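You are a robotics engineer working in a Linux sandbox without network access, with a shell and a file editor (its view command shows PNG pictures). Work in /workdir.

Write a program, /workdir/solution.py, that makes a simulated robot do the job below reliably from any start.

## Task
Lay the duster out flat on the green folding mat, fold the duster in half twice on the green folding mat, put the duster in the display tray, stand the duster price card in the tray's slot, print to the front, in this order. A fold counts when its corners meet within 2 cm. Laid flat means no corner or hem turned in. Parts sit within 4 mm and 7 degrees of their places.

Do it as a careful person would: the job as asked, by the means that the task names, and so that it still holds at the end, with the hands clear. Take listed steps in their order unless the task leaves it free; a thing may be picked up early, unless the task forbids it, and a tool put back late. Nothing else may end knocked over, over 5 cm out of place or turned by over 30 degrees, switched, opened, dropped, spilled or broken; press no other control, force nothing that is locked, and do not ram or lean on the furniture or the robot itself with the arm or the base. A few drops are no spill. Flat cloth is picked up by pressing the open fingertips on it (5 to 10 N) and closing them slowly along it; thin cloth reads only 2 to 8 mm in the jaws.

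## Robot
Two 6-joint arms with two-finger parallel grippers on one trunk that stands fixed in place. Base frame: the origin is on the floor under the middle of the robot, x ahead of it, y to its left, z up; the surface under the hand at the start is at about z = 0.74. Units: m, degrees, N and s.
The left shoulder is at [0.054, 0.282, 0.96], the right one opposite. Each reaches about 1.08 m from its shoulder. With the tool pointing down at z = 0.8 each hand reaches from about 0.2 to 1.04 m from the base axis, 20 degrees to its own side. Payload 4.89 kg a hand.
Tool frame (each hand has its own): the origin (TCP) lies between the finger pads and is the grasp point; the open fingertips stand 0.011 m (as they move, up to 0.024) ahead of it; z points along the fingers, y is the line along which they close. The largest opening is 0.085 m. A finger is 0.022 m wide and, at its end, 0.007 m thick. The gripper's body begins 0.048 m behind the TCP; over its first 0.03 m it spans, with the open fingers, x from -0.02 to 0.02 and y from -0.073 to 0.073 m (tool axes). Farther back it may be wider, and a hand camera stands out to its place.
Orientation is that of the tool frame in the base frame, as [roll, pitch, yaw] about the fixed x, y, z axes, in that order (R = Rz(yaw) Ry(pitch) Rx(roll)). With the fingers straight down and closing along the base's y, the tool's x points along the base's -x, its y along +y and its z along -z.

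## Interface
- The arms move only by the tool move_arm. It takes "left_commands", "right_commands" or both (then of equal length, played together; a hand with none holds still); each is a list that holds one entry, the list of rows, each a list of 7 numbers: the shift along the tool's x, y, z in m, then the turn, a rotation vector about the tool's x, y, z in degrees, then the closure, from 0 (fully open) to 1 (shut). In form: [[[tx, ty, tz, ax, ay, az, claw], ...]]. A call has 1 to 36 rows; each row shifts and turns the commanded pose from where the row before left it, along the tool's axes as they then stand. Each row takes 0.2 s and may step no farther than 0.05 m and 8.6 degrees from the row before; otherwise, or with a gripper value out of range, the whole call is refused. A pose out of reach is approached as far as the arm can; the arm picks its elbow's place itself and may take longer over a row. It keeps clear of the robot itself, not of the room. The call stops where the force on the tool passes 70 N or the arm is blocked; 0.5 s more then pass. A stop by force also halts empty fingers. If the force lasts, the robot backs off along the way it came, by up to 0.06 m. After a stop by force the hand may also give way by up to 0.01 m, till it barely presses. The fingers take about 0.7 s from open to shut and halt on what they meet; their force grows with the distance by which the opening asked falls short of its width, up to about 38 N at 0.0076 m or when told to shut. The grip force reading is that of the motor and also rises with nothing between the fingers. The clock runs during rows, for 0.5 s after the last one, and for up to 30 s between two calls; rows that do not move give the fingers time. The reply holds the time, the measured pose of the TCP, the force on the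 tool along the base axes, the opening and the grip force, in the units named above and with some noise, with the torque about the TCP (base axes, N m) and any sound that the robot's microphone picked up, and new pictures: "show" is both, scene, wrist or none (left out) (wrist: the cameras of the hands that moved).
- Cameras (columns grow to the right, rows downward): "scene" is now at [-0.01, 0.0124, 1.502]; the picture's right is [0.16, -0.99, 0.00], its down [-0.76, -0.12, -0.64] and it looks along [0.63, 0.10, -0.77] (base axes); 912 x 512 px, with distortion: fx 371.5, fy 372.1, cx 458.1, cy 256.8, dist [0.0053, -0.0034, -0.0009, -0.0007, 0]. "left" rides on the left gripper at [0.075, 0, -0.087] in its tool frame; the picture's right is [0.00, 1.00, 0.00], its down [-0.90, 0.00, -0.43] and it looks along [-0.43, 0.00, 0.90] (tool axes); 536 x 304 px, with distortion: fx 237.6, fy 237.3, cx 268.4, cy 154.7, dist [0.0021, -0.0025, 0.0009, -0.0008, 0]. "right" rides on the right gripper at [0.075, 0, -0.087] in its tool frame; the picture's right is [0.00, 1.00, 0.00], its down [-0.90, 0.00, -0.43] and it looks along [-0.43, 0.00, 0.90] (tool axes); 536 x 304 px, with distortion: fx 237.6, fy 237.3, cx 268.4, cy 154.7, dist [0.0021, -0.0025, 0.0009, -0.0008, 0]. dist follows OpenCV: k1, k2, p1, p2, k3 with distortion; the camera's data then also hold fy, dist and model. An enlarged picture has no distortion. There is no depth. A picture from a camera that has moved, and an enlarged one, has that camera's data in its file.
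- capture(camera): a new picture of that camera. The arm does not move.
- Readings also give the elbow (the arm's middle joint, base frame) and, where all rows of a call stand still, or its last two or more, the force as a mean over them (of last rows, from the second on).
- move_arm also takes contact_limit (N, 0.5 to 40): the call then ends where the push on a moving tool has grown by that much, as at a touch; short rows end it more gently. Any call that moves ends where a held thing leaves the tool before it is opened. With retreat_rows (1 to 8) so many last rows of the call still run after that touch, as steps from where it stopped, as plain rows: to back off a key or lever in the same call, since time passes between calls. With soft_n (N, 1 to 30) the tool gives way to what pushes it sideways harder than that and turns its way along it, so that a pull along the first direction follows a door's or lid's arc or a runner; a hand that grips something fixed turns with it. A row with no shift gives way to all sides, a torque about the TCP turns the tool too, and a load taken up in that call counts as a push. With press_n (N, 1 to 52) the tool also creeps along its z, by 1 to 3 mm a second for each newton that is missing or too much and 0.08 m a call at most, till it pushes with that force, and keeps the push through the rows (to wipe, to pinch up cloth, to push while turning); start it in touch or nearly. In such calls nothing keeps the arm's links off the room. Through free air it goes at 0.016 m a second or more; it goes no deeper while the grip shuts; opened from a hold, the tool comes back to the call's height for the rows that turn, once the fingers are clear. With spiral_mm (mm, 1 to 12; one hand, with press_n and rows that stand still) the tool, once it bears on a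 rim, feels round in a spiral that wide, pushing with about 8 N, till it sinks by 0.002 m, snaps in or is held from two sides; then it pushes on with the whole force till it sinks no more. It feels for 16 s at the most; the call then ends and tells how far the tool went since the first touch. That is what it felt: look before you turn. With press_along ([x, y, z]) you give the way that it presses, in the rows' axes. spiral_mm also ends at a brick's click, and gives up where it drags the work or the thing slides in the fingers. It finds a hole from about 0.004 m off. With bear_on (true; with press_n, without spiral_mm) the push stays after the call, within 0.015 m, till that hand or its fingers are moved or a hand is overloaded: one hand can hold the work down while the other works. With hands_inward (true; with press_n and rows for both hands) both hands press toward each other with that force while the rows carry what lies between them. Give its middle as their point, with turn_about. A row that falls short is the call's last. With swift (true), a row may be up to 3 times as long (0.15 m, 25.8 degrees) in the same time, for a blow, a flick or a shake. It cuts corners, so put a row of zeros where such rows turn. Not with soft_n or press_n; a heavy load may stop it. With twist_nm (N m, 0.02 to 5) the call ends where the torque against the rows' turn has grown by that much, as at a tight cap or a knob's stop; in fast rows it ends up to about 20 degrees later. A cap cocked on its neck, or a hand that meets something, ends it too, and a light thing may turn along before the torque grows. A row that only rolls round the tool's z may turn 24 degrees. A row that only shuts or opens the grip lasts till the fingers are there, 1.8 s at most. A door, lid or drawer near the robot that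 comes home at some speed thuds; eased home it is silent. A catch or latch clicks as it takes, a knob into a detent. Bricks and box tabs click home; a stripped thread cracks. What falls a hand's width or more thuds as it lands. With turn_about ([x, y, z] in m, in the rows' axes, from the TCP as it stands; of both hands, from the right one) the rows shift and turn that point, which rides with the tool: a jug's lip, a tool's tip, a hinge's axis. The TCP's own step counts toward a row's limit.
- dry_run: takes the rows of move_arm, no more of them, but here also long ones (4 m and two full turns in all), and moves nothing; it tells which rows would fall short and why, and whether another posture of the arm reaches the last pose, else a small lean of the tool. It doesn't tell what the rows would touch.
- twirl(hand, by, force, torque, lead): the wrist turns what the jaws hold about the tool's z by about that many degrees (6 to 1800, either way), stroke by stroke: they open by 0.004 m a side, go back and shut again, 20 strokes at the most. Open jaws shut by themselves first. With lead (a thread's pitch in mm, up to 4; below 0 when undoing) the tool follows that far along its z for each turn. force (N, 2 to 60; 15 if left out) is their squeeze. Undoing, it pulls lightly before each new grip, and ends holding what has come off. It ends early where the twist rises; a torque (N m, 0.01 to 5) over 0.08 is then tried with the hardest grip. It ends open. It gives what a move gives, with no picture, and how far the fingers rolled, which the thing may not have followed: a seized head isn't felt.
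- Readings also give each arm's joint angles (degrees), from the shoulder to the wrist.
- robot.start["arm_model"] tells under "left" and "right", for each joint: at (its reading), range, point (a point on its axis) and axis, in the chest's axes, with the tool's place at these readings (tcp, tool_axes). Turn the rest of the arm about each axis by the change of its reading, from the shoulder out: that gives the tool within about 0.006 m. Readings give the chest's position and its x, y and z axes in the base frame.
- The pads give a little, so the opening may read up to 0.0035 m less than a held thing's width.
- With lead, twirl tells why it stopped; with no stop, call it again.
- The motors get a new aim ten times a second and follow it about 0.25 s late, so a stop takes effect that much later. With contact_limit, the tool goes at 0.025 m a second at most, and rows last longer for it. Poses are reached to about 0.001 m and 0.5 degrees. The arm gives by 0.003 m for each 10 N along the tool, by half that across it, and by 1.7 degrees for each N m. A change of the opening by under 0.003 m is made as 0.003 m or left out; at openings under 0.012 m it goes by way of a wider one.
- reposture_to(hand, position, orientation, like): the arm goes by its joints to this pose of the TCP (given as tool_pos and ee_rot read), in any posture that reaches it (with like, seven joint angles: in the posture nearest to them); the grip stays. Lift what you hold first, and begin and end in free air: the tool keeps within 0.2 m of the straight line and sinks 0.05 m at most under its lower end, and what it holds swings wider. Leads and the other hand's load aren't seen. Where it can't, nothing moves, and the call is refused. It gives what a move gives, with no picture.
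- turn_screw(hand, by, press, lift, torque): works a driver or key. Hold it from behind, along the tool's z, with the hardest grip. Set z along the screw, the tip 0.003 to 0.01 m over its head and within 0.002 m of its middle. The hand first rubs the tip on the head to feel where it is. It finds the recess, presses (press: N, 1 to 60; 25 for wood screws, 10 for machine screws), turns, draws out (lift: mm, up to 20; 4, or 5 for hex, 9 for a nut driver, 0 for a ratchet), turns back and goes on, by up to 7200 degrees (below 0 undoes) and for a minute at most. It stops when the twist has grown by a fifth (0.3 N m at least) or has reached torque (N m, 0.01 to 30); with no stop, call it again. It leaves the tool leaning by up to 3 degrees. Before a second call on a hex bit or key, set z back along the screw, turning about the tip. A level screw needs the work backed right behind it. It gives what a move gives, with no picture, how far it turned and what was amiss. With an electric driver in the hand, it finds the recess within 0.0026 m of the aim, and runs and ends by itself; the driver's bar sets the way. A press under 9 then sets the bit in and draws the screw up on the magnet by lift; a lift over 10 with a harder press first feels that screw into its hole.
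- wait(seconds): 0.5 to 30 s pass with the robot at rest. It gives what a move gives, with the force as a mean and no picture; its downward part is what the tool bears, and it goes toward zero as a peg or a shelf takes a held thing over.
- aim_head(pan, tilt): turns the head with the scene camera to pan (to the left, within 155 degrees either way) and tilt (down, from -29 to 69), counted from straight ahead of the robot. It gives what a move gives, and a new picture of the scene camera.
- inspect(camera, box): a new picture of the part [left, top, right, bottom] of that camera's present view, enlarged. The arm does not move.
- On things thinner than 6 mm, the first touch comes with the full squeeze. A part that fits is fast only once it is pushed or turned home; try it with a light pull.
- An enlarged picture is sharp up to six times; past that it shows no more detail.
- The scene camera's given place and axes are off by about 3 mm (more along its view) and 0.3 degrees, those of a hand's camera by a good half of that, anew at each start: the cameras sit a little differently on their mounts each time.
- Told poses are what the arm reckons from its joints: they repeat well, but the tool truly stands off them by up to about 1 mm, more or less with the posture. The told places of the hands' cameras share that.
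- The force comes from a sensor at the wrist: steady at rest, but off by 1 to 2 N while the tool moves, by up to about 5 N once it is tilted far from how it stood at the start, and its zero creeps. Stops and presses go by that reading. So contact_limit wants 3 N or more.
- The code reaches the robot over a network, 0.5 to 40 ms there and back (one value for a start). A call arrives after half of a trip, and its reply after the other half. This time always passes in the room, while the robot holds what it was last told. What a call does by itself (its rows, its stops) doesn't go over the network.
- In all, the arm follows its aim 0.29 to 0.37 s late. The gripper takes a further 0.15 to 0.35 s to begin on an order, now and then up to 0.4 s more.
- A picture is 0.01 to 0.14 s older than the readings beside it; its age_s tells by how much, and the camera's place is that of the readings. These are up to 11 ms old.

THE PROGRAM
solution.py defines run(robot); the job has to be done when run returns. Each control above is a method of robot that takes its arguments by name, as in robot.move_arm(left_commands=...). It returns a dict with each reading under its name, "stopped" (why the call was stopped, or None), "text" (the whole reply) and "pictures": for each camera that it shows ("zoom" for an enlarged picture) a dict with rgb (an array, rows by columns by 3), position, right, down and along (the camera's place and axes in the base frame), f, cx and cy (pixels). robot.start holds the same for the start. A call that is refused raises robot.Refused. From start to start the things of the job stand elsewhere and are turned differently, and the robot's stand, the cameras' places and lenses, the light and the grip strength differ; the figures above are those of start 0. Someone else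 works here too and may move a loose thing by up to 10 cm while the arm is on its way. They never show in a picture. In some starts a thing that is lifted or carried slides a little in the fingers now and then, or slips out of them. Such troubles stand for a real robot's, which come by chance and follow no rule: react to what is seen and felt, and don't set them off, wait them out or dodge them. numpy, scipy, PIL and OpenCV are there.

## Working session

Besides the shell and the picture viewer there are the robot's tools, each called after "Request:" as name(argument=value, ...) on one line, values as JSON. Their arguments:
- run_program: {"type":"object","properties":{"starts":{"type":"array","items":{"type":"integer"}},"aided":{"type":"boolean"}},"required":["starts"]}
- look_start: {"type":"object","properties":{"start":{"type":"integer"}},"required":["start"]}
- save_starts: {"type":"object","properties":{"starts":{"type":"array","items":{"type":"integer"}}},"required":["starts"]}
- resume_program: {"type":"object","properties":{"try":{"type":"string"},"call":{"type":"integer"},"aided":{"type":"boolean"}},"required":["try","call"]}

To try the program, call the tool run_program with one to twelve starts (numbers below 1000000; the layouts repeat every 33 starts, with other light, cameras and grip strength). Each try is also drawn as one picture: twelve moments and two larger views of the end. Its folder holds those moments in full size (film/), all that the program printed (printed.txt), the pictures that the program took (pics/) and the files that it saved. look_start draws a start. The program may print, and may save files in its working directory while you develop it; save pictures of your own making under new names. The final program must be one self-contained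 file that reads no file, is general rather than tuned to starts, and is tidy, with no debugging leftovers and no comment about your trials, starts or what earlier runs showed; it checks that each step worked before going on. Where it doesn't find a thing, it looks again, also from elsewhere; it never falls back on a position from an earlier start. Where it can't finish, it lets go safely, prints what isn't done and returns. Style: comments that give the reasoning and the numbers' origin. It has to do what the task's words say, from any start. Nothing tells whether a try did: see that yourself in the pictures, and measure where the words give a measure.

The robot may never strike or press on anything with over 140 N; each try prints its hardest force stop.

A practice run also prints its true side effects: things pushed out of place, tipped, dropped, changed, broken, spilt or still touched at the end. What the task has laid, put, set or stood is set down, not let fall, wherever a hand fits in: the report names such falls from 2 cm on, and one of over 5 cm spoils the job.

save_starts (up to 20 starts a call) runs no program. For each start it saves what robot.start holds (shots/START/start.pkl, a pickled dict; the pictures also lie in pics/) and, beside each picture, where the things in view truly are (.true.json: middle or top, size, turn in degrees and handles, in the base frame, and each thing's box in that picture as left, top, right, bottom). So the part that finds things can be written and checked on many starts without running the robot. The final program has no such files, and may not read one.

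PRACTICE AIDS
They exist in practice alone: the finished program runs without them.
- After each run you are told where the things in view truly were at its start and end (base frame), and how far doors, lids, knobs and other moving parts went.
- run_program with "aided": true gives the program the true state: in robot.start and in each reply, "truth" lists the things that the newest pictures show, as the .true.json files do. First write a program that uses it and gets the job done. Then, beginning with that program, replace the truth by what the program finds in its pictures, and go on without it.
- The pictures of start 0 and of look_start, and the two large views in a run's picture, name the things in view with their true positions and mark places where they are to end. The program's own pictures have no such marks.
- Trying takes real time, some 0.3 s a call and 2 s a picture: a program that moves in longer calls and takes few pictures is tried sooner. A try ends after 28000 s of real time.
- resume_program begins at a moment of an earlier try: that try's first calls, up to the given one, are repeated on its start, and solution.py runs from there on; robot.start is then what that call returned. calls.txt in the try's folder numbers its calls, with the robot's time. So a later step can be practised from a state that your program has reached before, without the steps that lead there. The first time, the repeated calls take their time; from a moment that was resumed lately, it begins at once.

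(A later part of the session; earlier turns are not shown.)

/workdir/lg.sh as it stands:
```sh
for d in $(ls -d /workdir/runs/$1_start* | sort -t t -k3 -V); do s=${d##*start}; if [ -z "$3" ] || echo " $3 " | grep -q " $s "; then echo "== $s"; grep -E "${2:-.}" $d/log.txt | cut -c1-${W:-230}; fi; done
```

Request:
run_program(starts=[0,2,3,26,32,33,66,99,5,165,27,231], aided=true)

```text
start 0: the program ran to its end; ended at 247 s after 112 calls; force stops 0; side effects: none; picture: runs/048_start0/film.png
truly, at the start (base frame, m): duster middle [0.859, 0.192, 0.759], its own corners [[0.842, 0.275, 0.743], [0.771, 0.186, 0.743], [0.803, 0.039, 0.743], [0.993, 0.248, 0.743]], 41% lying open; green folding mat top [0.776, 0.206, 0.742], turned -135.0 degrees; tray top [0.497, 0.005, 0.744], turned -135.0 degrees; duster price card middle [0.64, -0.088, 0.782], turned -139.0 degrees; card stand middle [0.641, -0.089, 0.752], turned -139.0 degrees; display tray middle [0.502, 0.001, 0.765], turned -135.0 degrees
truly, at the end (base frame, m): duster middle [0.49, 0.018, 0.748], its own corners [[0.594, 0.015, 0.746], [0.595, 0.011, 0.748], [0.594, 0.043, 0.749], [0.589, 0.021, 0.745]], 29% lying open; green folding mat top [0.776, 0.206, 0.742], turned -135.0 degrees; tray top [0.497, 0.005, 0.744], turned -135.0 degrees; duster price card middle [0.64, -0.088, 0.782], turned -139.0 degrees; display tray middle [0.501, 0.001, 0.765], turned -135.0 degrees; card stand middle [0.641, -0.089, 0.752], turned -139.0 degrees

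start 2: the program ran to its end; ended at 253 s after 114 calls; force stops 0; side effects: none; picture: runs/048_start2/film.png
truly, at the start (base frame, m): duster middle [0.822, 0.109, 0.759], its own corners [[0.817, 0.201, 0.743], [0.739, 0.115, 0.743], [0.775, -0.041, 0.743], [0.933, 0.146, 0.743]], 40% lying open; green folding mat top [0.741, 0.171, 0.742], turned -135.0 degrees; tray top [0.462, -0.03, 0.744], turned -135.0 degrees; duster price card middle [0.655, -0.168, 0.782], turned -154.0 degrees; card stand middle [0.656, -0.169, 0.752], turned -154.0 degrees; display tray middle [0.466, -0.035, 0.765], turned -135.0 degrees; travel bottle middle [0.858, 0.457, 0.793], turned -163.0 degrees; price ticket middle [0.946, 0.412, 0.808], turned -135.0 degrees; travel bottle middle [0.9, 0.521, 0.793], turned -150.0 degrees
truly, at the end (base frame, m): duster middle [0.455, -0.026, 0.75], its own corners [[0.56, -0.035, 0.745], [0.557, -0.044, 0.745], [0.561, -0.012, 0.747], [0.543, -0.017, 0.745]], 28% lying open; green folding mat top [0.741, 0.171, 0.742], turned -135.0 degrees; tray top [0.462, -0.03, 0.744], turned -135.0 degrees; duster price card middle [0.655, -0.168, 0.782], turned -154.0 degrees; display tray middle [0.466, -0.035, 0.765], turned -135.0 degrees

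start 3: the program ran to its end; ended at 228 s after 111 calls; force stops 0; side effects: none; picture: runs/048_start3/film.png
truly, at the start (base frame, m): duster middle [0.828, 0.201, 0.758], its own corners [[0.81, 0.28, 0.743], [0.762, 0.182, 0.743], [0.777, 0.057, 0.743], [0.955, 0.217, 0.743]], 39% lying open; green folding mat top [0.741, 0.242, 0.742], turned -135.0 degrees; tray top [0.462, 0.04, 0.744], turned -135.0 degrees; duster price card middle [0.711, -0.144, 0.782], turned -156.0 degrees; card stand middle [0.711, -0.145, 0.752], turned -156.0 degrees; travel bottle middle [0.858, 0.528, 0.793], turned -163.0 degrees; travel bottle middle [0.9, 0.592, 0.793], turned -150.0 degrees; price ticket middle [0.946, 0.483, 0.808], turned -135.0 degrees; display tray middle [0.466, 0.036, 0.765], turned -135.0 degrees; travel bottle middle [0.964, 0.634, 0.793], turned -95.0 degrees; price ticket middle [1.007, 0.543, 0.808], turned -135.0 degrees
truly, at the end (base frame, m): duster middle [0.45, 0.05, 0.748], its own corners [[0.554, 0.046, 0.749], [0.554, 0.049, 0.75], [0.554, 0.056, 0.754], [0.549, 0.047, 0.746]], 27% lying open; green folding mat top [0.741, 0.242, 0.742], turned -135.0 degrees; tray top [0.461, 0.042, 0.744], turned -135.0 degrees; duster price card middle [0.711, -0.144, 0.782], turned -156.0 degrees; display tray middle [0.465, 0.037, 0.765], turned -135.0 degrees

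start 26: the program ran to its end; ended at 219 s after 108 calls; force stops 0; side effects: none; picture: runs/048_start26/film.png
truly, at the start (base frame, m): duster middle [0.755, 0.239, 0.761], its own corners [[0.753, 0.333, 0.743], [0.669, 0.209, 0.743], [0.69, 0.142, 0.743], [0.894, 0.255, 0.743]], 37% lying open; green folding mat top [0.741, 0.313, 0.742], turned -135.0 degrees; tray top [0.462, 0.111, 0.744], turned -135.0 degrees; duster price card middle [0.616, -0.026, 0.782], turned -139.0 degrees; card stand middle [0.616, -0.026, 0.752], turned -139.0 degrees; display tray middle [0.466, 0.107, 0.765], turned -135.0 degrees; travel bottle middle [0.858, 0.599, 0.793], turned -163.0 degrees; travel bottle middle [0.9, 0.663, 0.793], turned -150.0 degrees; price ticket middle [0.946, 0.553, 0.808], turned -135.0 degrees
truly, at the end (base frame, m): duster middle [0.448, 0.115, 0.748], its own corners [[0.551, 0.088, 0.749], [0.548, 0.085, 0.756], [0.549, 0.147, 0.745], [0.544, 0.103, 0.745]], 30% lying open; green folding mat top [0.741, 0.313, 0.742], turned -135.0 degrees; tray top [0.461, 0.112, 0.744], turned -135.0 degrees; duster price card middle [0.616, -0.026, 0.782], turned -139.0 degrees; display tray middle [0.465, 0.107, 0.765], turned -135.0 degrees

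start 32: the program ran to its end; ended at 317 s after 148 calls; force stops 0; side effects: none; picture: runs/048_start32/film.png
truly, at the start (base frame, m): duster middle [0.787, 0.13, 0.758], its own corners [[0.769, 0.211, 0.743], [0.7, 0.126, 0.743], [0.737, -0.011, 0.77], [0.886, 0.164, 0.743]], 37% lying open; green folding mat top [0.741, 0.171, 0.742], turned -135.0 degrees; tray top [0.462, -0.03, 0.744], turned -135.0 degrees; duster price card middle [0.65, -0.166, 0.782], turned -146.0 degrees; card stand middle [0.651, -0.167, 0.752], turned -146.0 degrees; display tray middle [0.466, -0.035, 0.765], turned -135.0 degrees; travel bottle middle [0.858, 0.457, 0.793], turned -163.0 degrees; price ticket middle [0.946, 0.412, 0.808], turned -135.0 degrees; travel bottle middle [0.9, 0.521, 0.793], turned -150.0 degrees; price ticket middle [1.007, 0.473, 0.808], turned -135.0 degrees
truly, at the end (base frame, m): duster middle [0.455, -0.019, 0.748], its own corners [[0.549, -0.015, 0.745], [0.561, -0.025, 0.746], [0.56, -0.023, 0.748], [0.557, -0.017, 0.749]], 27% lying open; green folding mat top [0.741, 0.171, 0.742], turned -135.0 degrees; tray top [0.461, -0.029, 0.744], turned -135.0 degrees; duster price card middle [0.65, -0.166, 0.782], turned -146.0 degrees; display tray middle [0.465, -0.033, 0.765], turned -135.0 degrees

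start 33: the program ran to its end; ended at 248 s after 108 calls; force stops 0; side effects: none; picture: runs/048_start33/film.png
truly, at the start (base frame, m): duster middle [0.859, 0.192, 0.759], its own corners [[0.842, 0.275, 0.743], [0.771, 0.186, 0.743], [0.803, 0.039, 0.743], [0.993, 0.248, 0.743]], 41% lying open; green folding mat top [0.776, 0.206, 0.742], turned -135.0 degrees; tray top [0.497, 0.005, 0.744], turned -135.0 degrees; duster price card middle [0.64, -0.088, 0.782], turned -139.0 degrees; card stand middle [0.641, -0.089, 0.752], turned -139.0 degrees; travel bottle middle [0.893, 0.493, 0.793], turned -163.0 degrees; display tray middle [0.502, 0.001, 0.765], turned -135.0 degrees; price ticket middle [0.981, 0.447, 0.808], turned -135.0 degrees; travel bottle middle [0.936, 0.556, 0.793], turned -150.0 degrees
truly, at the end (base frame, m): duster middle [0.475, 0.004, 0.756], its own corners [[0.539, -0.064, 0.746], [0.544, -0.072, 0.746], [0.584, 0.014, 0.746], [0.571, 0.023, 0.745]], 28% lying open; green folding mat top [0.776, 0.206, 0.742], turned -135.0 degrees; tray top [0.493, 0.008, 0.744], turned -135.0 degrees; duster price card middle [0.64, -0.088, 0.782], turned -139.0 degrees; display tray middle [0.498, 0.004, 0.765], turned -135.0 degrees; card stand middle [0.641, -0.089, 0.752], turned -139.0 degrees

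start 66: the program ran to its end; ended at 263 s after 113 calls; force stops 0; side effects: none; picture: runs/048_start66/film.png
truly, at the start (base frame, m): duster middle [0.859, 0.192, 0.759], its own corners [[0.842, 0.275, 0.743], [0.771, 0.186, 0.743], [0.803, 0.039, 0.743], [0.993, 0.248, 0.743]], 41% lying open; green folding mat top [0.776, 0.206, 0.742], turned -135.0 degrees; tray top [0.497, 0.005, 0.744], turned -135.0 degrees; duster price card middle [0.64, -0.088, 0.782], turned -139.0 degrees; card stand middle [0.641, -0.089, 0.752], turned -139.0 degrees; display tray middle [0.502, 0.001, 0.765], turned -135.0 degrees; travel bottle middle [0.893, 0.493, 0.793], turned -163.0 degrees; price ticket middle [0.981, 0.447, 0.808], turned -135.0 degrees
truly, at the end (base frame, m): duster middle [0.488, 0.019, 0.748], its own corners [[0.594, 0.019, 0.747], [0.596, 0.016, 0.75], [0.594, 0.016, 0.754], [0.584, 0.02, 0.745]], 27% lying open; green folding mat top [0.776, 0.206, 0.742], turned -135.0 degrees; tray top [0.495, 0.006, 0.744], turned -135.0 degrees; duster price card middle [0.64, -0.088, 0.782], turned -139.0 degrees; display tray middle [0.5, 0.002, 0.765], turned -135.0 degrees; card stand middle [0.641, -0.089, 0.752], turned -139.0 degrees

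start 99: the program ran to its end; ended at 248 s after 113 calls; force stops 0; side effects: none; picture: runs/048_start99/film.png
truly, at the start (base frame, m): duster middle [0.859, 0.192, 0.759], its own corners [[0.842, 0.275, 0.743], [0.771, 0.186, 0.743], [0.803, 0.039, 0.743], [0.993, 0.248, 0.743]], 41% lying open; green folding mat top [0.776, 0.206, 0.742], turned -135.0 degrees; tray top [0.497, 0.005, 0.744], turned -135.0 degrees; duster price card middle [0.64, -0.088, 0.782], turned -139.0 degrees; card stand middle [0.641, -0.089, 0.752], turned -139.0 degrees; display tray middle [0.502, 0.001, 0.765], turned -135.0 degrees
truly, at the end (base frame, m): duster middle [0.486, 0.017, 0.748], its own corners [[0.592, 0.014, 0.747], [0.591, 0.014, 0.749], [0.592, 0.019, 0.756], [0.582, 0.013, 0.745]], 27% lying open; green folding mat top [0.776, 0.206, 0.742], turned -135.0 degrees; tray top [0.495, 0.007, 0.744], turned -135.0 degrees; duster price card middle [0.64, -0.088, 0.782], turned -139.0 degrees; display tray middle [0.499, 0.003, 0.765], turned -135.0 degrees

start 5: the program ran to its end; ended at 251 s after 112 calls; force stops 0; side effects: none; picture: runs/048_start5/film.png
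truly, at the start (base frame, m): duster middle [0.819, 0.295, 0.759], its own corners [[0.809, 0.38, 0.743], [0.731, 0.296, 0.743], [0.758, 0.161, 0.743], [0.937, 0.325, 0.743]], 41% lying open; green folding mat top [0.741, 0.313, 0.742], turned -135.0 degrees; tray top [0.462, 0.111, 0.744], turned -135.0 degrees; duster price card middle [0.662, -0.053, 0.782], turned -164.0 degrees; card stand middle [0.662, -0.054, 0.752], turned -164.0 degrees; display tray middle [0.466, 0.107, 0.765], turned -135.0 degrees; travel bottle middle [0.858, 0.599, 0.793], turned -163.0 degrees; price ticket middle [0.946, 0.553, 0.808], turned -135.0 degrees; travel bottle middle [0.9, 0.663, 0.793], turned -150.0 degrees
truly, at the end (base frame, m): duster middle [0.636, 0.224, 0.753], its own corners [[0.731, 0.214, 0.743], [0.701, 0.132, 0.745], [0.698, 0.131, 0.743], [0.738, 0.262, 0.751]], 32% lying open; green folding mat top [0.741, 0.313, 0.742], turned -135.0 degrees; tray top [0.462, 0.111, 0.744], turned -135.0 degrees; duster price card middle [0.662, -0.053, 0.782], turned -164.0 degrees; display tray middle [0.466, 0.107, 0.765], turned -135.0 degrees

start 165: the program ran to its end; ended at 271 s after 119 calls; force stops 0; side effects: none; picture: runs/048_start165/film.png
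truly, at the start (base frame, m): duster middle [0.859, 0.192, 0.759], its own corners [[0.842, 0.275, 0.743], [0.771, 0.186, 0.743], [0.803, 0.039, 0.743], [0.993, 0.248, 0.743]], 41% lying open; green folding mat top [0.776, 0.206, 0.742], turned -135.0 degrees; tray top [0.497, 0.005, 0.744], turned -135.0 degrees; duster price card middle [0.64, -0.088, 0.782], turned -139.0 degrees; card stand middle [0.641, -0.089, 0.752], turned -139.0 degrees; display tray middle [0.502, 0.001, 0.765], turned -135.0 degrees; travel bottle middle [0.893, 0.493, 0.793], turned -163.0 degrees; price ticket middle [0.981, 0.447, 0.808], turned -135.0 degrees; travel bottle middle [0.936, 0.556, 0.793], turned -150.0 degrees
truly, at the end (base frame, m): duster middle [0.782, 0.1, 0.76], its own corners [[0.724, 0.183, 0.743], [0.732, 0.191, 0.743], [0.788, 0.192, 0.749], [0.803, 0.141, 0.743]], 20% lying open; green folding mat top [0.776, 0.206, 0.742], turned -135.0 degrees; tray top [0.497, 0.005, 0.744], turned -135.0 degrees; duster price card middle [0.638, -0.09, 0.782], turned -139.0 degrees; display tray middle [0.502, 0.001, 0.765], turned -135.0 degrees; card stand middle [0.64, -0.09, 0.752], turned -139.0 degrees

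start 27: the program ran to its end; ended at 231 s after 108 calls; force stops 0; side effects: none; picture: runs/048_start27/film.png
truly, at the start (base frame, m): duster middle [0.75, 0.107, 0.76], its own corners [[0.756, 0.193, 0.743], [0.657, 0.126, 0.743], [0.668, 0.005, 0.743], [0.885, 0.084, 0.743]], 40% lying open; green folding mat top [0.741, 0.171, 0.742], turned -135.0 degrees; tray top [0.462, -0.03, 0.744], turned -135.0 degrees; duster price card middle [0.633, -0.136, 0.782], turned -101.0 degrees; card stand middle [0.634, -0.136, 0.752], turned -101.0 degrees; travel bottle middle [0.858, 0.457, 0.793], turned -163.0 degrees; display tray middle [0.466, -0.035, 0.765], turned -135.0 degrees; price ticket middle [0.946, 0.412, 0.808], turned -135.0 degrees; travel bottle middle [0.9, 0.521, 0.793], turned -150.0 degrees
truly, at the end (base frame, m): duster middle [0.451, -0.016, 0.748], its own corners [[0.559, -0.021, 0.747], [0.556, -0.02, 0.75], [0.556, -0.003, 0.751], [0.547, -0.014, 0.745]], 28% lying open; green folding mat top [0.741, 0.171, 0.742], turned -135.0 degrees; tray top [0.46, -0.029, 0.744], turned -135.0 degrees; duster price card middle [0.633, -0.136, 0.782], turned -101.0 degrees; display tray middle [0.465, -0.033, 0.765], turned -135.0 degrees

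start 231: the program ran to its end; ended at 236 s after 109 calls; force stops 0; side effects: none; picture: runs/048_start231/film.png
truly, at the start (base frame, m): duster middle [0.859, 0.192, 0.759], its own corners [[0.842, 0.275, 0.743], [0.771, 0.186, 0.743], [0.803, 0.039, 0.743], [0.993, 0.248, 0.743]], 41% lying open; green folding mat top [0.776, 0.206, 0.742], turned -135.0 degrees; tray top [0.497, 0.005, 0.744], turned -135.0 degrees; duster price card middle [0.64, -0.088, 0.782], turned -139.0 degrees; travel bottle middle [0.893, 0.493, 0.793], turned -163.0 degrees; card stand middle [0.641, -0.089, 0.752], turned -139.0 degrees; price ticket middle [0.981, 0.447, 0.808], turned -135.0 degrees; travel bottle middle [0.936, 0.556, 0.793], turned -150.0 degrees; display tray middle [0.502, 0.001, 0.765], turned -135.0 degrees; price ticket middle [1.042, 0.508, 0.808], turned -135.0 degrees; travel bottle middle [0.999, 0.599, 0.793], turned -95.0 degrees
truly, at the end (base frame, m): duster middle [0.486, 0.015, 0.747], its own corners [[0.593, 0.008, 0.747], [0.591, 0.004, 0.75], [0.59, 0.018, 0.752], [0.586, 0.01, 0.745]], 27% lying open; green folding mat top [0.776, 0.206, 0.742], turned -135.0 degrees; tray top [0.497, 0.005, 0.744], turned -135.0 degrees; duster price card middle [0.64, -0.089, 0.782], turned -139.0 degrees; display tray middle [0.502, 0.001, 0.765], turned -135.0 degrees
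```

```bash
cd /workdir; python3 dev/sm.py 048; sh lg.sh 048 'variant|GAP'
```

```text
0: variant(0.004,0.014,0.055,30)0.005 0:N/0.38 UP 1:N/0.9 OFF0 2:N/0.75 PULL 3:0/0.99 STEP0 4:1/0.5[3,7] STEP1 5:2/0.25<17> STEP2 TRAY:N/0.26<32> END t 247.2 real 1095

2: variant(0.007,0.014,0.055,50)0.005 0:N/0.37 UP 1:N/0.85 OFF0 2:N/0.75 PULL 3:0/1.0 STEP0 4:1/0.5[2,29] STEP1 5:2/0.26<14> STEP2 TRAY:2/0.27<32> END t 253.2 real 1090

3: variant(0.01,0.014,0.055,30)-0.017 0:N/0.37 UP 1:N/0.89 OFF0 2:N/0.8 PULL 3:0/1.0 STEP0 4:1/0.5[4,7] STEP1 5:2/0.25<16> STEP2 TRAY:2/0.25<13> END t 228.1 real 992

5: variant(0.01,0.014,0.07,30)0.005 0:N/0.39 UP 1:N/0.73 OFF0 2:N/0.72 PULL 3:N/0.97 OFF1 4:N/0.71 PULL 5:0/1.0 STEP0 6:1/0.51[6,17] STEP1 7:N/0.31[87,4,137,49] END t 250.5 real 981

26: variant(0.004,0.025,0.055,50)-0.017 0:N/0.35 UP 1:N/0.78 OFF0 2:N/0.8 PULL 3:0/0.99 STEP0 4:1/0.5[2,6] STEP1 5:2/0.26<21> STEP2 TRAY:N/0.28<63> END t 218.6 real 963

27: variant(0.007,0.025,0.07,30)-0.017 0:N/0.38 UP 1:N/0.75 OFF0 2:N/0.78 PULL 3:0/0.98 STEP0 4:1/0.5[4,4] STEP1 5:2/0.25<14> STEP2 TRAY:N/0.26<19> END t 230.6 real 949

32: variant(0.007,0.025,0.055,30)0.005 0:N/0.38 UP 1:N/0.88 OFF0 2:N/0.72 PULL 3:N/0.96 OFF1 4:N/0.75 PULL 5:0/1.01 STEP0 6:1/0.51[3,5] STEP1 7:2/0.26<16> STEP2 TRAY:2/0.26<16> END t 317.4 real 1347

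33: variant(0.01,0.025,0.055,50)0.005 0:N/0.39 UP 1:N/0.85 OFF0 2:N/0.75 PULL 3:0/1.0 STEP0 4:1/0.5[3,8] STEP1 5:2/0.25<43> STEP2 TRAY:N/0.25[9,95,16,93] END t 247.7 real 1020

66: variant(0.004,0.014,0.07,30)-0.017 0:N/0.38 UP 1:N/0.86 OFF0 2:N/0.79 PULL 3:0/0.98 STEP0 4:1/0.49[3,4] STEP1 5:2/0.25<17> STEP2 TRAY:2/0.25<14> END t 263.2 real 1072

99: variant(0.007,0.014,0.07,50)-0.017 0:N/0.38 UP 1:N/0.92 OFF0 2:N/0.8 PULL 3:0/0.99 STEP0 4:1/0.5[3,8] STEP1 5:2/0.25<14> STEP2 TRAY:2/0.26<16> END t 247.9 real 995

165: variant(0.004,0.025,0.07,50)0.005 0:N/0.38 UP 1:N/0.83 OFF0 2:N/0.7 PULL 3:N/0.93 OFF1 4:N/0.74 PULL 5:0/1.0 STEP0 6:1/0.51[5,6] STEP1 !the duster slipped from the fingers! 7:N/0.2[11,56,53,89] END t 270.3 real 1038

231: variant(0.01,0.025,0.07,50)-0.017 0:N/0.39 UP 1:N/0.88 OFF0 2:N/0.81 PULL 3:0/0.98 STEP0 4:1/0.5[3,4] STEP1 5:2/0.25<25> STEP2 TRAY:2/0.25<14> END t 235.8 real 999

== 0
variant (0.004, 0.014, 0.055, 30) 0.005
SURVEY 32 call 93 t 209.2 folds 2 area 0.25 at [ 98 -32] 1.0 sides [153 155 154 159] bows [3 2 3 5] | open 0.27 top 19 true [ 5  6 13 13] GAP 17 [ -1 -10   1] [2 2 3] [0 7 4] [-2  2  7]
TRAY 37 call 112 t 247.2 folds None area 0.26 at [341 -79] 7.0 sides [146 152 174 140] bows [ 3  3 21  6] | open 0.29 top 29 true [ 5 32 23  8] GAP 32 [ 4 -2  3] [5 6 4] [ 7 10  6] [-15 -14   7]
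== 2
variant (0.007, 0.014, 0.055, 50) 0.005
SURVEY 32 call 95 t 211.6 folds 2 area 0.26 at [ 97 -36] 2.0 sides [153 153 158 158] bows [3 1 8 5] | open 0.28 top 12 true [ 4 11  9 12] GAP 14 [4 5 1] [1 3 1] [ 0 -6  1] [-4 -3  8]
TRAY 37 call 114 t 253.2 folds 2 area 0.27 at [340 -67] 1.0 sides [147 152 166 146] bows [ 7  7 20  6] | open 0.28 top 31 true [ 9 32 19 25] GAP 32 [2 9 3] [11 13  3] [  2 -16   3] [-15  -7   5]
== 3
variant (0.01, 0.014, 0.055, 30) -0.017
SURVEY 32 call 93 t 194.3 folds 2 area 0.25 at [103 -30] 0.0 sides [158 153 157 155] bows [7 2 3 2] | open 0.27 top 19 true [ 6 10 16 14] GAP 16 [1 4 1] [  0 -10   1] [-2  6  6] [ 1  0 14]
TRAY 37 call 111 t 228.1 folds 2 area 0.25 at [343 -74] 1.0 sides [154 151 160 147] bows [6 2 8 3] | open 0.27 top 18 true [ 3  8 13  6] GAP 13 [ 4 -1  4] [2 3 7] [-1  1  8] [-5 -4 12]
== 5
variant (0.01, 0.014, 0.07, 30) 0.005
== 26
variant (0.004, 0.025, 0.055, 50) -0.017
SURVEY 32 call 90 t 179.4 folds 2 area 0.26 at [ 94 -37] 5.0 sides [154 161 147 167] bows [ 2  5  4 11] | open 0.27 top 25 true [ 6 21 12  9] GAP 21 [ 2 -3  1] [1 6 3] [ -7 -10   4] [4 7 8]
TRAY 37 call 108 t 218.6 folds None area 0.28 at [346 -77] 6.0 sides [151 154 185 123] bows [ 3  4 39  6] | open 0.3 top 29 true [ 8 63 44 17] GAP 63 [ 5 -1  3] [-30 -28   3] [10 15  7] [15 15 14]
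== 27
variant (0.007, 0.025, 0.07, 30) -0.017
SURVEY 32 call 89 t 188.4 folds 2 area 0.25 at [103 -30] -1.0 sides [156 154 155 158] bows [3 3 3 5] | open 0.28 top 19 true [ 4  3 13 13] GAP 14 [ 0 -9  1] [0 4 3] [1 4 7] [-1  2  8]
TRAY 37 call 108 t 230.6 folds None area 0.26 at [345 -76] 3.0 sides [150 154 156 164] bows [ 2  3  6 13] | open 0.28 top 28 true [ 4 17 15 14] GAP 19 [ 5 -6  3] [1 8 5] [3 5 8] [-9 -7  9]
== 32
variant (0.007, 0.025, 0.055, 30) 0.005
SURVEY 41 call 122 t 261.5 folds 2 area 0.26 at [ 99 -36] 3.0 sides [152 160 150 167] bows [2 6 3 6] | open 0.27 top 24 true [13  4 16  6] GAP 16 [ 0 -6  1] [0 7 2] [3 7 4] [-3 -8  6]
TRAY 46 call 148 t 317.4 folds 2 area 0.26 at [337 -69] 0.0 sides [155 154 148 163] bows [2 5 5 4] | open 0.27 top 19 true [16  3  7  9] GAP 16 [ 2 -9  3] [1 7 4] [0 4 6] [-2 -2  7]
== 33
variant (0.01, 0.025, 0.055, 50) 0.005
SURVEY 32 call 90 t 208.2 folds 2 area 0.25 at [101 -34] -2.0 sides [151 152 152 160] bows [5 3 7 7] | open 0.27 top 22 true [ 5  9 34 40] GAP 43 [ 1 10  1] [  2 -29   1] [-1 14  3] [-2  5  4]
== 66
variant (0.004, 0.014, 0.07, 30) -0.017
SURVEY 32 call 91 t 211.9 folds 2 area 0.25 at [ 99 -34] 1.0 sides [156 151 154 153] bows [5 3 3 3] | open 0.27 top 23 true [ 7  3 15 11] GAP 17 [  2 -10   1] [-2  0  3] [-1  6  6] [0 4 8]
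TRAY 37 call 113 t 263.2 folds 2 area 0.25 at [338 -71] 0.0 sides [158 156 155 155] bows [6 3 1 1] | open 0.27 top 20 true [ 5  4 14 10] GAP 14 [ 4 -7  3] [-2  1  5] [-2  4  8] [ 0  3 12]
== 99
variant (0.007, 0.014, 0.07, 50) -0.017
SURVEY 32 call 95 t 202.2 folds 2 area 0.25 at [ 99 -34] 0.0 sides [152 153 157 161] bows [4 3 2 7] | open 0.27 top 15 true [ 5  8 14 13] GAP 14 [ 1 -7  1] [-1  5  2] [-1  3  6] [ 1 -1 13]
TRAY 37 call 113 t 247.9 folds 2 area 0.26 at [342 -75] 0.0 sides [152 157 157 156] bows [3 6 3 4] | open 0.27 top 18 true [ 2  9 16 10] GAP 16 [ 7 -4  3] [-1  3  5] [-1  2  7] [-5 -1 14]
== 165
variant (0.004, 0.025, 0.07, 50) 0.005
== 231
variant (0.01, 0.025, 0.07, 50) -0.017
SURVEY 32 call 91 t 196.8 folds 2 area 0.25 at [100 -32] -1.0 sides [158 153 150 157] bows [7 2 4 3] | open 0.26 top 25 true [ 4  4 23 22] GAP 25 [13 -9  1] [-4  3 10] [-5  5 13] [-3  1 14]
TRAY 37 call 109 t 235.8 folds 2 area 0.25 at [348 -67] 0.0 sides [147 154 153 159] bows [2 3 4 8] | open 0.27 top 26 true [ 5 14 11  8] GAP 14 [ 3 -3  3] [-1  4  5] [4 5 8] [-6 -6 10]
```

```bash
cd /workdir; cat dev/v9.py; python3 dev/v9.py 048 0,2,26,3 hang2,overtray,tray 4 300; ls view
```

```text
from v4 import *
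# v9 RUN starts idx/tags cols H : raw kept pictures of several starts
n=sys.argv[1]; sel=[int(x) for x in sys.argv[2].split(',')]; H=int(sys.argv[5]); ims=[];nm=[]
for s in sel:
    S=store(f'/workdir/runs/{int(n):03d}_start{s}')
    for k in sys.argv[3].split(','):
        try: ks=[int(k)]
        except ValueError: ks=[i for i,e in enumerate(S) if e['tag']==k]
        for k in ks:
            if not -len(S)<=k<len(S): continue
            im=np.ascontiguousarray(np.clip(S[k]['pic']['rgb'][...,::-1]*1.2,0,255).astype(np.uint8)); f=min(H/im.shape[0],1.4*H/im.shape[1]); ims.append(cv2.resize(im,None,fx=f,fy=f,interpolation=cv2.INTER_AREA)); nm.append(f"{s}/{k} {S[k]['tag']}")
mont(ims,int(sys.argv[4]),'/workdir/view/v.png',nm)
a.png
b.png
m0.png
m12.png
m18.png
m24.png
m30.png
m6.png
v.png
v2.png
```

View /workdir/view/v.png

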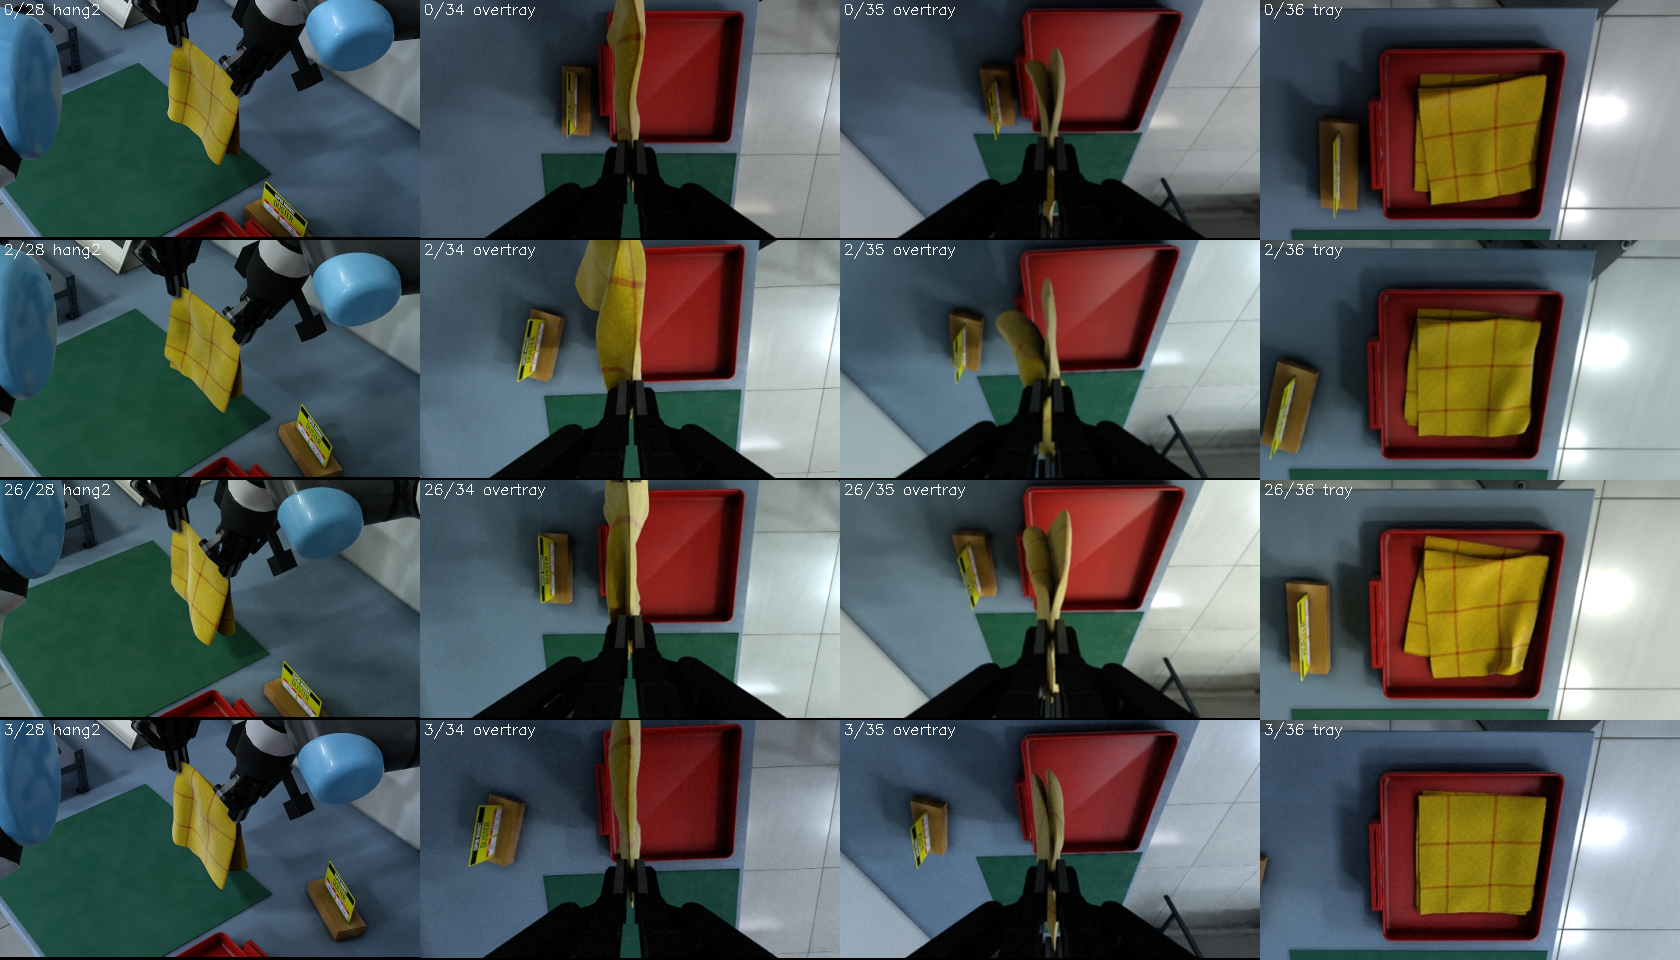

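```bash
cd /workdir; python3 dev/v9.py 048 66,5,165,33,231,27 ridge,taken,lift2 4 230; sh lg.sh 048 'squeeze|taut' 66,5,165,33,231,27 | cut -c1-150 | tail -70
```

```text
(no output)
```

View /workdir/view/v.png

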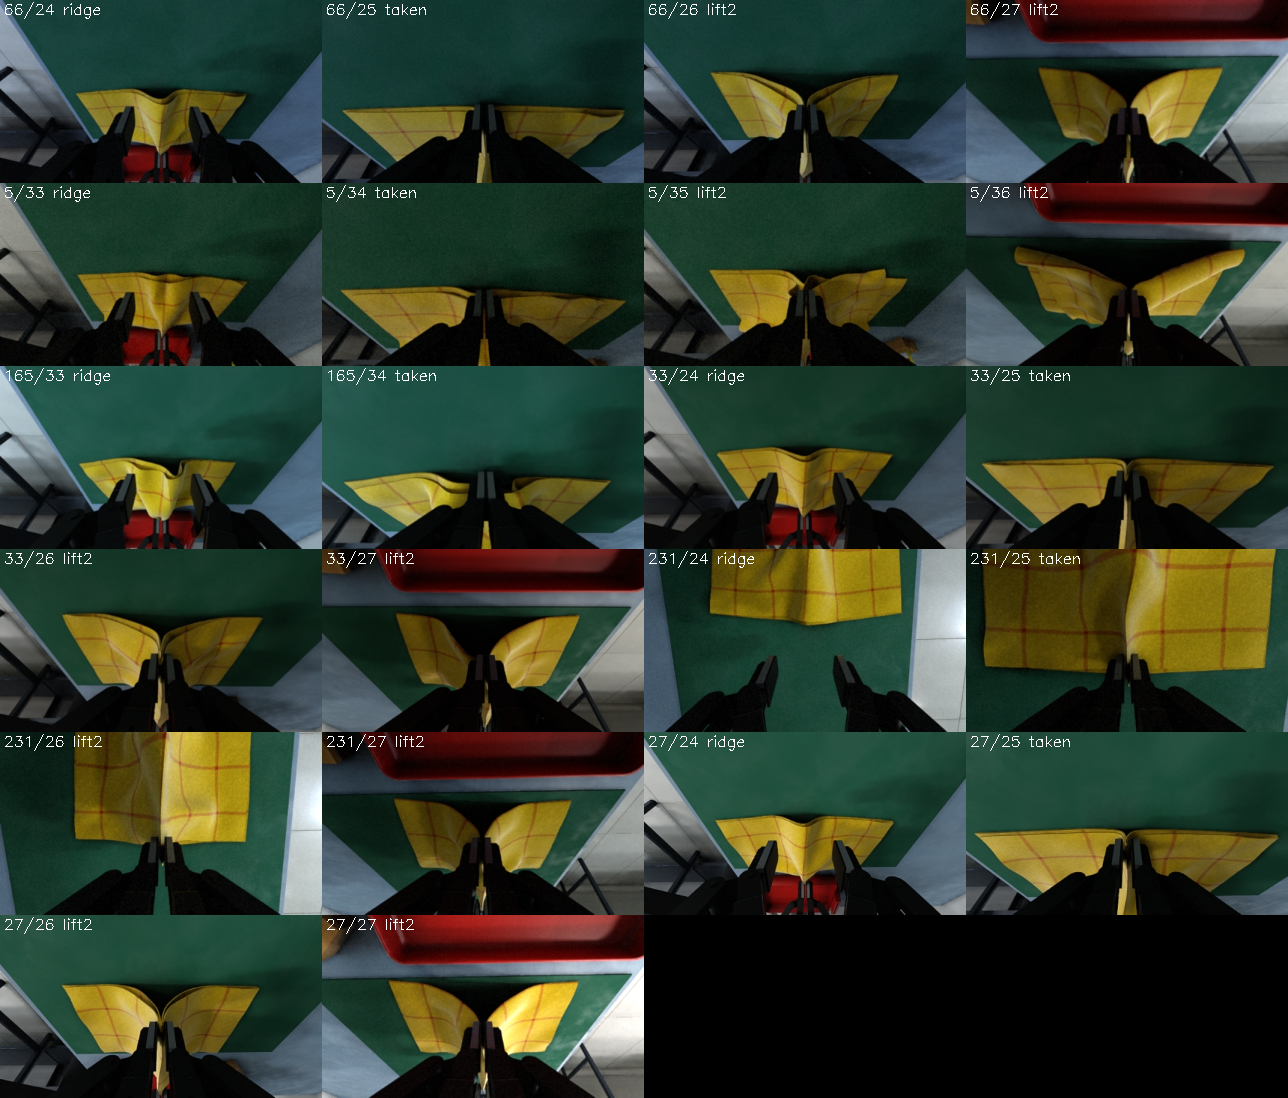

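```bash
cd /workdir; for s in 0 2 3 26 32 33 66 99 5 165 27 231; do echo "== $s $(grep variant runs/048_start$s/log.txt | cut -c8-)"; sed -n '/STEP 1/,$p' runs/048_start$s/log.txt | grep -E 'squeeze|taut|stance|offset' | cut -c1-110 | tr '\n' '|' ; echo; done; sed -n '/STEP 0/,/STEP 1/p' runs/048_start2/log.txt; python3 dev/v9.py 048 2,5 survey1 5 250
```

```text
== 0  (0.004, 0.014, 0.055, 30) 0.005
 stance ('right', 180, array([-10.,   0.]))|  offset [2 0] 0.0| squeeze [0.0056]| squeeze [0.0045, 0.0056]| taut 0.5 0.145:2.0| stance ('left', 181, array([14., 15.])) ('right', -179, array([-14.,  15.]))|  offset [-3  1] 0.003|  offset [-3  1] 0.018| squeeze [0.0045, 0.0039]| taut 0.2 0.101:0.2 0.109:3.9 0.107:1.1|
== 2  (0.007, 0.014, 0.055, 50) 0.005
 stance ('right', 180, array([-10.,   0.]))|  offset [1 2] 0.001| squeeze [0.0048]| squeeze [0.0059, 0.0048]| taut -0.1 0.144:0.8| stance ('left', 183, array([13., 16.])) ('right', -177, array([-15.,  14.]))|  offset [-2  0] 0.002|  offset [-3  3] 0.014| squeeze [0.0035, 0.0055]| taut -0.2 0.100:-0.2 0.109:3.5 0.107:1.2|
== 3  (0.01, 0.014, 0.055, 30) -0.017
 stance ('right', 180, array([-10.,   0.]))|  offset [-1  1] 0.001| squeeze [0.0031]| squeeze [0.0059, 0.0031]| taut 0.2 0.145:1.2| stance ('left', 179, array([14., 15.])) ('right', 179, array([-14.,  15.]))|  offset [-2  1] 0.002|  offset [-4  4] 0.016| squeeze [0.0059, 0.0051]| taut -0.0 0.114:6.4 0.113:1.0|
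== 26  (0.004, 0.025, 0.055, 50) -0.017
 stance ('right', 179, array([-10.,   0.]))|  offset [3 3] 0.001| squeeze [0.0035]| squeeze [0.0088, 0.0035]| taut -0.8 0.133:2.2 0.132:0.6| stance ('left', 185, array([13., 16.])) ('right', -175, array([-15.,  14.]))|  offset [3 3] 0.001|  offset [-6  3] 0.021| squeeze [0.0044, 0.0048]| taut -0.3 0.105:5.7 0.101:0.5|
== 32  (0.007, 0.025, 0.055, 30) 0.005
 stance ('right', -180, array([-10.,  -0.]))|  offset [-2  1] 0.0| squeeze [0.0032]| squeeze [0.0048, 0.0032]| taut -0.4 0.133:0.9| stance ('left', 183, array([13., 16.])) ('right', -177, array([-15.,  14.]))|  offset [-2  4] 0.002|  offset [-6  2] 0.004| squeeze [0.004, 0.004]| taut -0.4 0.107:8.1 0.104:-0.4 0.108:9.2 0.105:-0.5 0.108:9.4 0.105:-0.6 0.108:9.4 0.105:-0.2 0.108:10.4 0.10|
== 33  (0.01, 0.025, 0.055, 50) 0.005
 stance ('right', 180, array([-10.,   0.]))|  offset [3 0] 0.001| squeeze [0.0024]| squeeze [0.0052, 0.0024]| taut 0.2 0.133:1.0| stance ('left', 180, array([14., 15.])) ('right', 180, array([-14.,  15.]))|  offset [0 4] 0.002|  offset [-2  2] 0.025| squeeze [0.0028, 0.0041]| taut 0.5 0.109:6.6 0.107:1.5|
== 66  (0.004, 0.014, 0.07, 30) -0.017
 stance ('right', 180, array([-10.,   0.]))|  offset [1 1] 0.001| squeeze [0.0027]| squeeze [0.0036, 0.0027]| taut -0.3 0.145:1.1| stance ('left', 180, array([14., 15.])) ('right', 180, array([-14.,  15.]))|  offset [0 2] 0.003|  offset [-3  3] 0.024| squeeze [0.006, 0.0044]| taut -0.4 0.113:5.7 0.110:-0.3 0.114:8.9 0.110:-0.2 0.114:9.2 0.110:0.0|
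== 99  (0.007, 0.014, 0.07, 50) -0.017
 stance ('right', 180, array([-10.,   0.]))|  offset [ 3 -1] 0.0| squeeze [0.0032]| squeeze [0.0044, 0.0032]| taut 0.4 0.144:1.5| stance ('left', 182, array([14., 15.])) ('right', -178, array([-14.,  15.]))|  offset [-2  1] 0.003|  offset [-1  1] 0.014| squeeze [0.0053, 0.0048]| taut 0.4 0.112:7.8 0.109:1.0|
== 5  (0.01, 0.014, 0.07, 30) 0.005
 stance ('right', -179, array([-10.,  -0.]))|  offset [-3  0] 0.002| squeeze [0.002]| squeeze [0.0016, 0.002]| taut 0.2 0.143:0.4 0.154:1.3|
== 165  (0.004, 0.025, 0.07, 50) 0.005
 stance ('right', 180, array([-10.,   0.]))|  offset [3 1] 0.003| squeeze [0.0]| squeeze [0.0052]| squeeze [0.0, 0.0049]|
== 27  (0.007, 0.025, 0.07, 30) -0.017
 stance ('right', 179, array([-10.,   0.]))|  offset [3 0] 0.001| squeeze [0.0027]| squeeze [0.0075, 0.0027]| taut 0.3 0.134:0.7 0.142:3.6 0.140:1.3| stance ('left', 180, array([14., 15.])) ('right', 180, array([-14.,  15.]))|  offset [-2  2] 0.001|  offset [-1  2] 0.021| squeeze [0.0048, 0.0039]| taut 0.1 0.104:0.1 0.113:3.3 0.111:0.4|
== 231  (0.01, 0.025, 0.07, 50) -0.017
 stance ('right', 179, array([-10.,   0.]))|  offset [3 4] 0.001| squeeze [0.0031]| squeeze [0.0053, 0.0031]| taut -0.4 0.132:-0.5 0.140:5.3 0.137:0.9| stance ('left', 178, array([14., 15.])) ('right', 178, array([-13.,  15.]))|  offset [1 4] 0.002|  offset [0 8] 0.022| squeeze [0.0095, 0.0092]| taut 0.4 0.119:7.7 0.116:0.6|
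STEP 0
 stance ('left', 183, array([0., 0.])) ('right', -177, array([0., 0.]))
  offset [-1  1] 0.001
  offset [0 2] 0.0
 squeeze [0.0024, 0.0024]
 taut -0.2 0.294:4.0 0.292:2.7 0.292:1.6
 taut 0.0 0.284:0.0 0.293:2.8
SURVEY 23 call 71 t 142.3 folds 1 area 0.5 at [105 -18] 0.0 sides [154 317 146 321] bows [2 8 5 5] | open 0.52 top 21 true [305  29 314   2]
STEP 1
```

```bash
cd /workdir; cat dev/v4.py; python3 dev/v4.py 048 3,4,5,6 4 2,5
```

```text
from v2 import *
def store(d): return pickle.load(open(d+'/data.pkl','rb')) if os.path.exists(d+'/data.pkl') else []
def surveys(d):
    S=store(d); out=[]
    for k,e in enumerate(S):
        if e['tag']=='survey0':
            F=Fr(e['frame']); out.append(([View(e['pic'],F),View(S[k+1]['pic'],F)],S[k+1]['truth'].get('duster'),F,e['t']))
    return out
def plain(v,t,F,half=0.21,pitch=0.0016,c=ZERO):
    P=Patch(v,point(c[0],c[1],0.002),half,pitch,X,-Y); im=np.ascontiguousarray(np.clip(P.rgb[...,::-1]*1.3,0,255).astype(np.uint8))
    px=lambda q:tuple(int(round(x)) for x in (q-P.corner)@np.linalg.pinv(P.steps))
    if t:
        for k,p in enumerate(F.local(t['own_corners'])): cv2.circle(im,px(v[0].moved(p,0.002*UP,UP)),4,(255,0,0) if p[2]<0.006 else (0,0,255),1)
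    return im
if __name__=='__main__':
    n=sys.argv[1]; ks=[int(x) for x in sys.argv[2].split(',')] if sys.argv[2]!='all' else None; cols=int(sys.argv[3]); sel=[int(x) for x in sys.argv[4].split(',')] if len(sys.argv)>4 and sys.argv[4]!='all' else None
    pitch=float(sys.argv[5]) if len(sys.argv)>5 else 0.0016
    ims=[];nm=[]
    for d in runs(n):
        s=int(d.split('start')[-1])
        if sel and s not in sel: continue
        Q=surveys(d)
        for k in (ks or range(len(Q))):
            if -len(Q)<=k<len(Q): v,t,F,tt=Q[k]; ims.append(plain(v,t,F,pitch=pitch)); nm.append(f'{s}/{k} '+(str(t['lies_open']) if t else ''))
            else: ims.append(np.zeros((10,10,3),np.uint8)); nm.append('')
    mont(ims,cols,'/workdir/view/v.png',nm)
```

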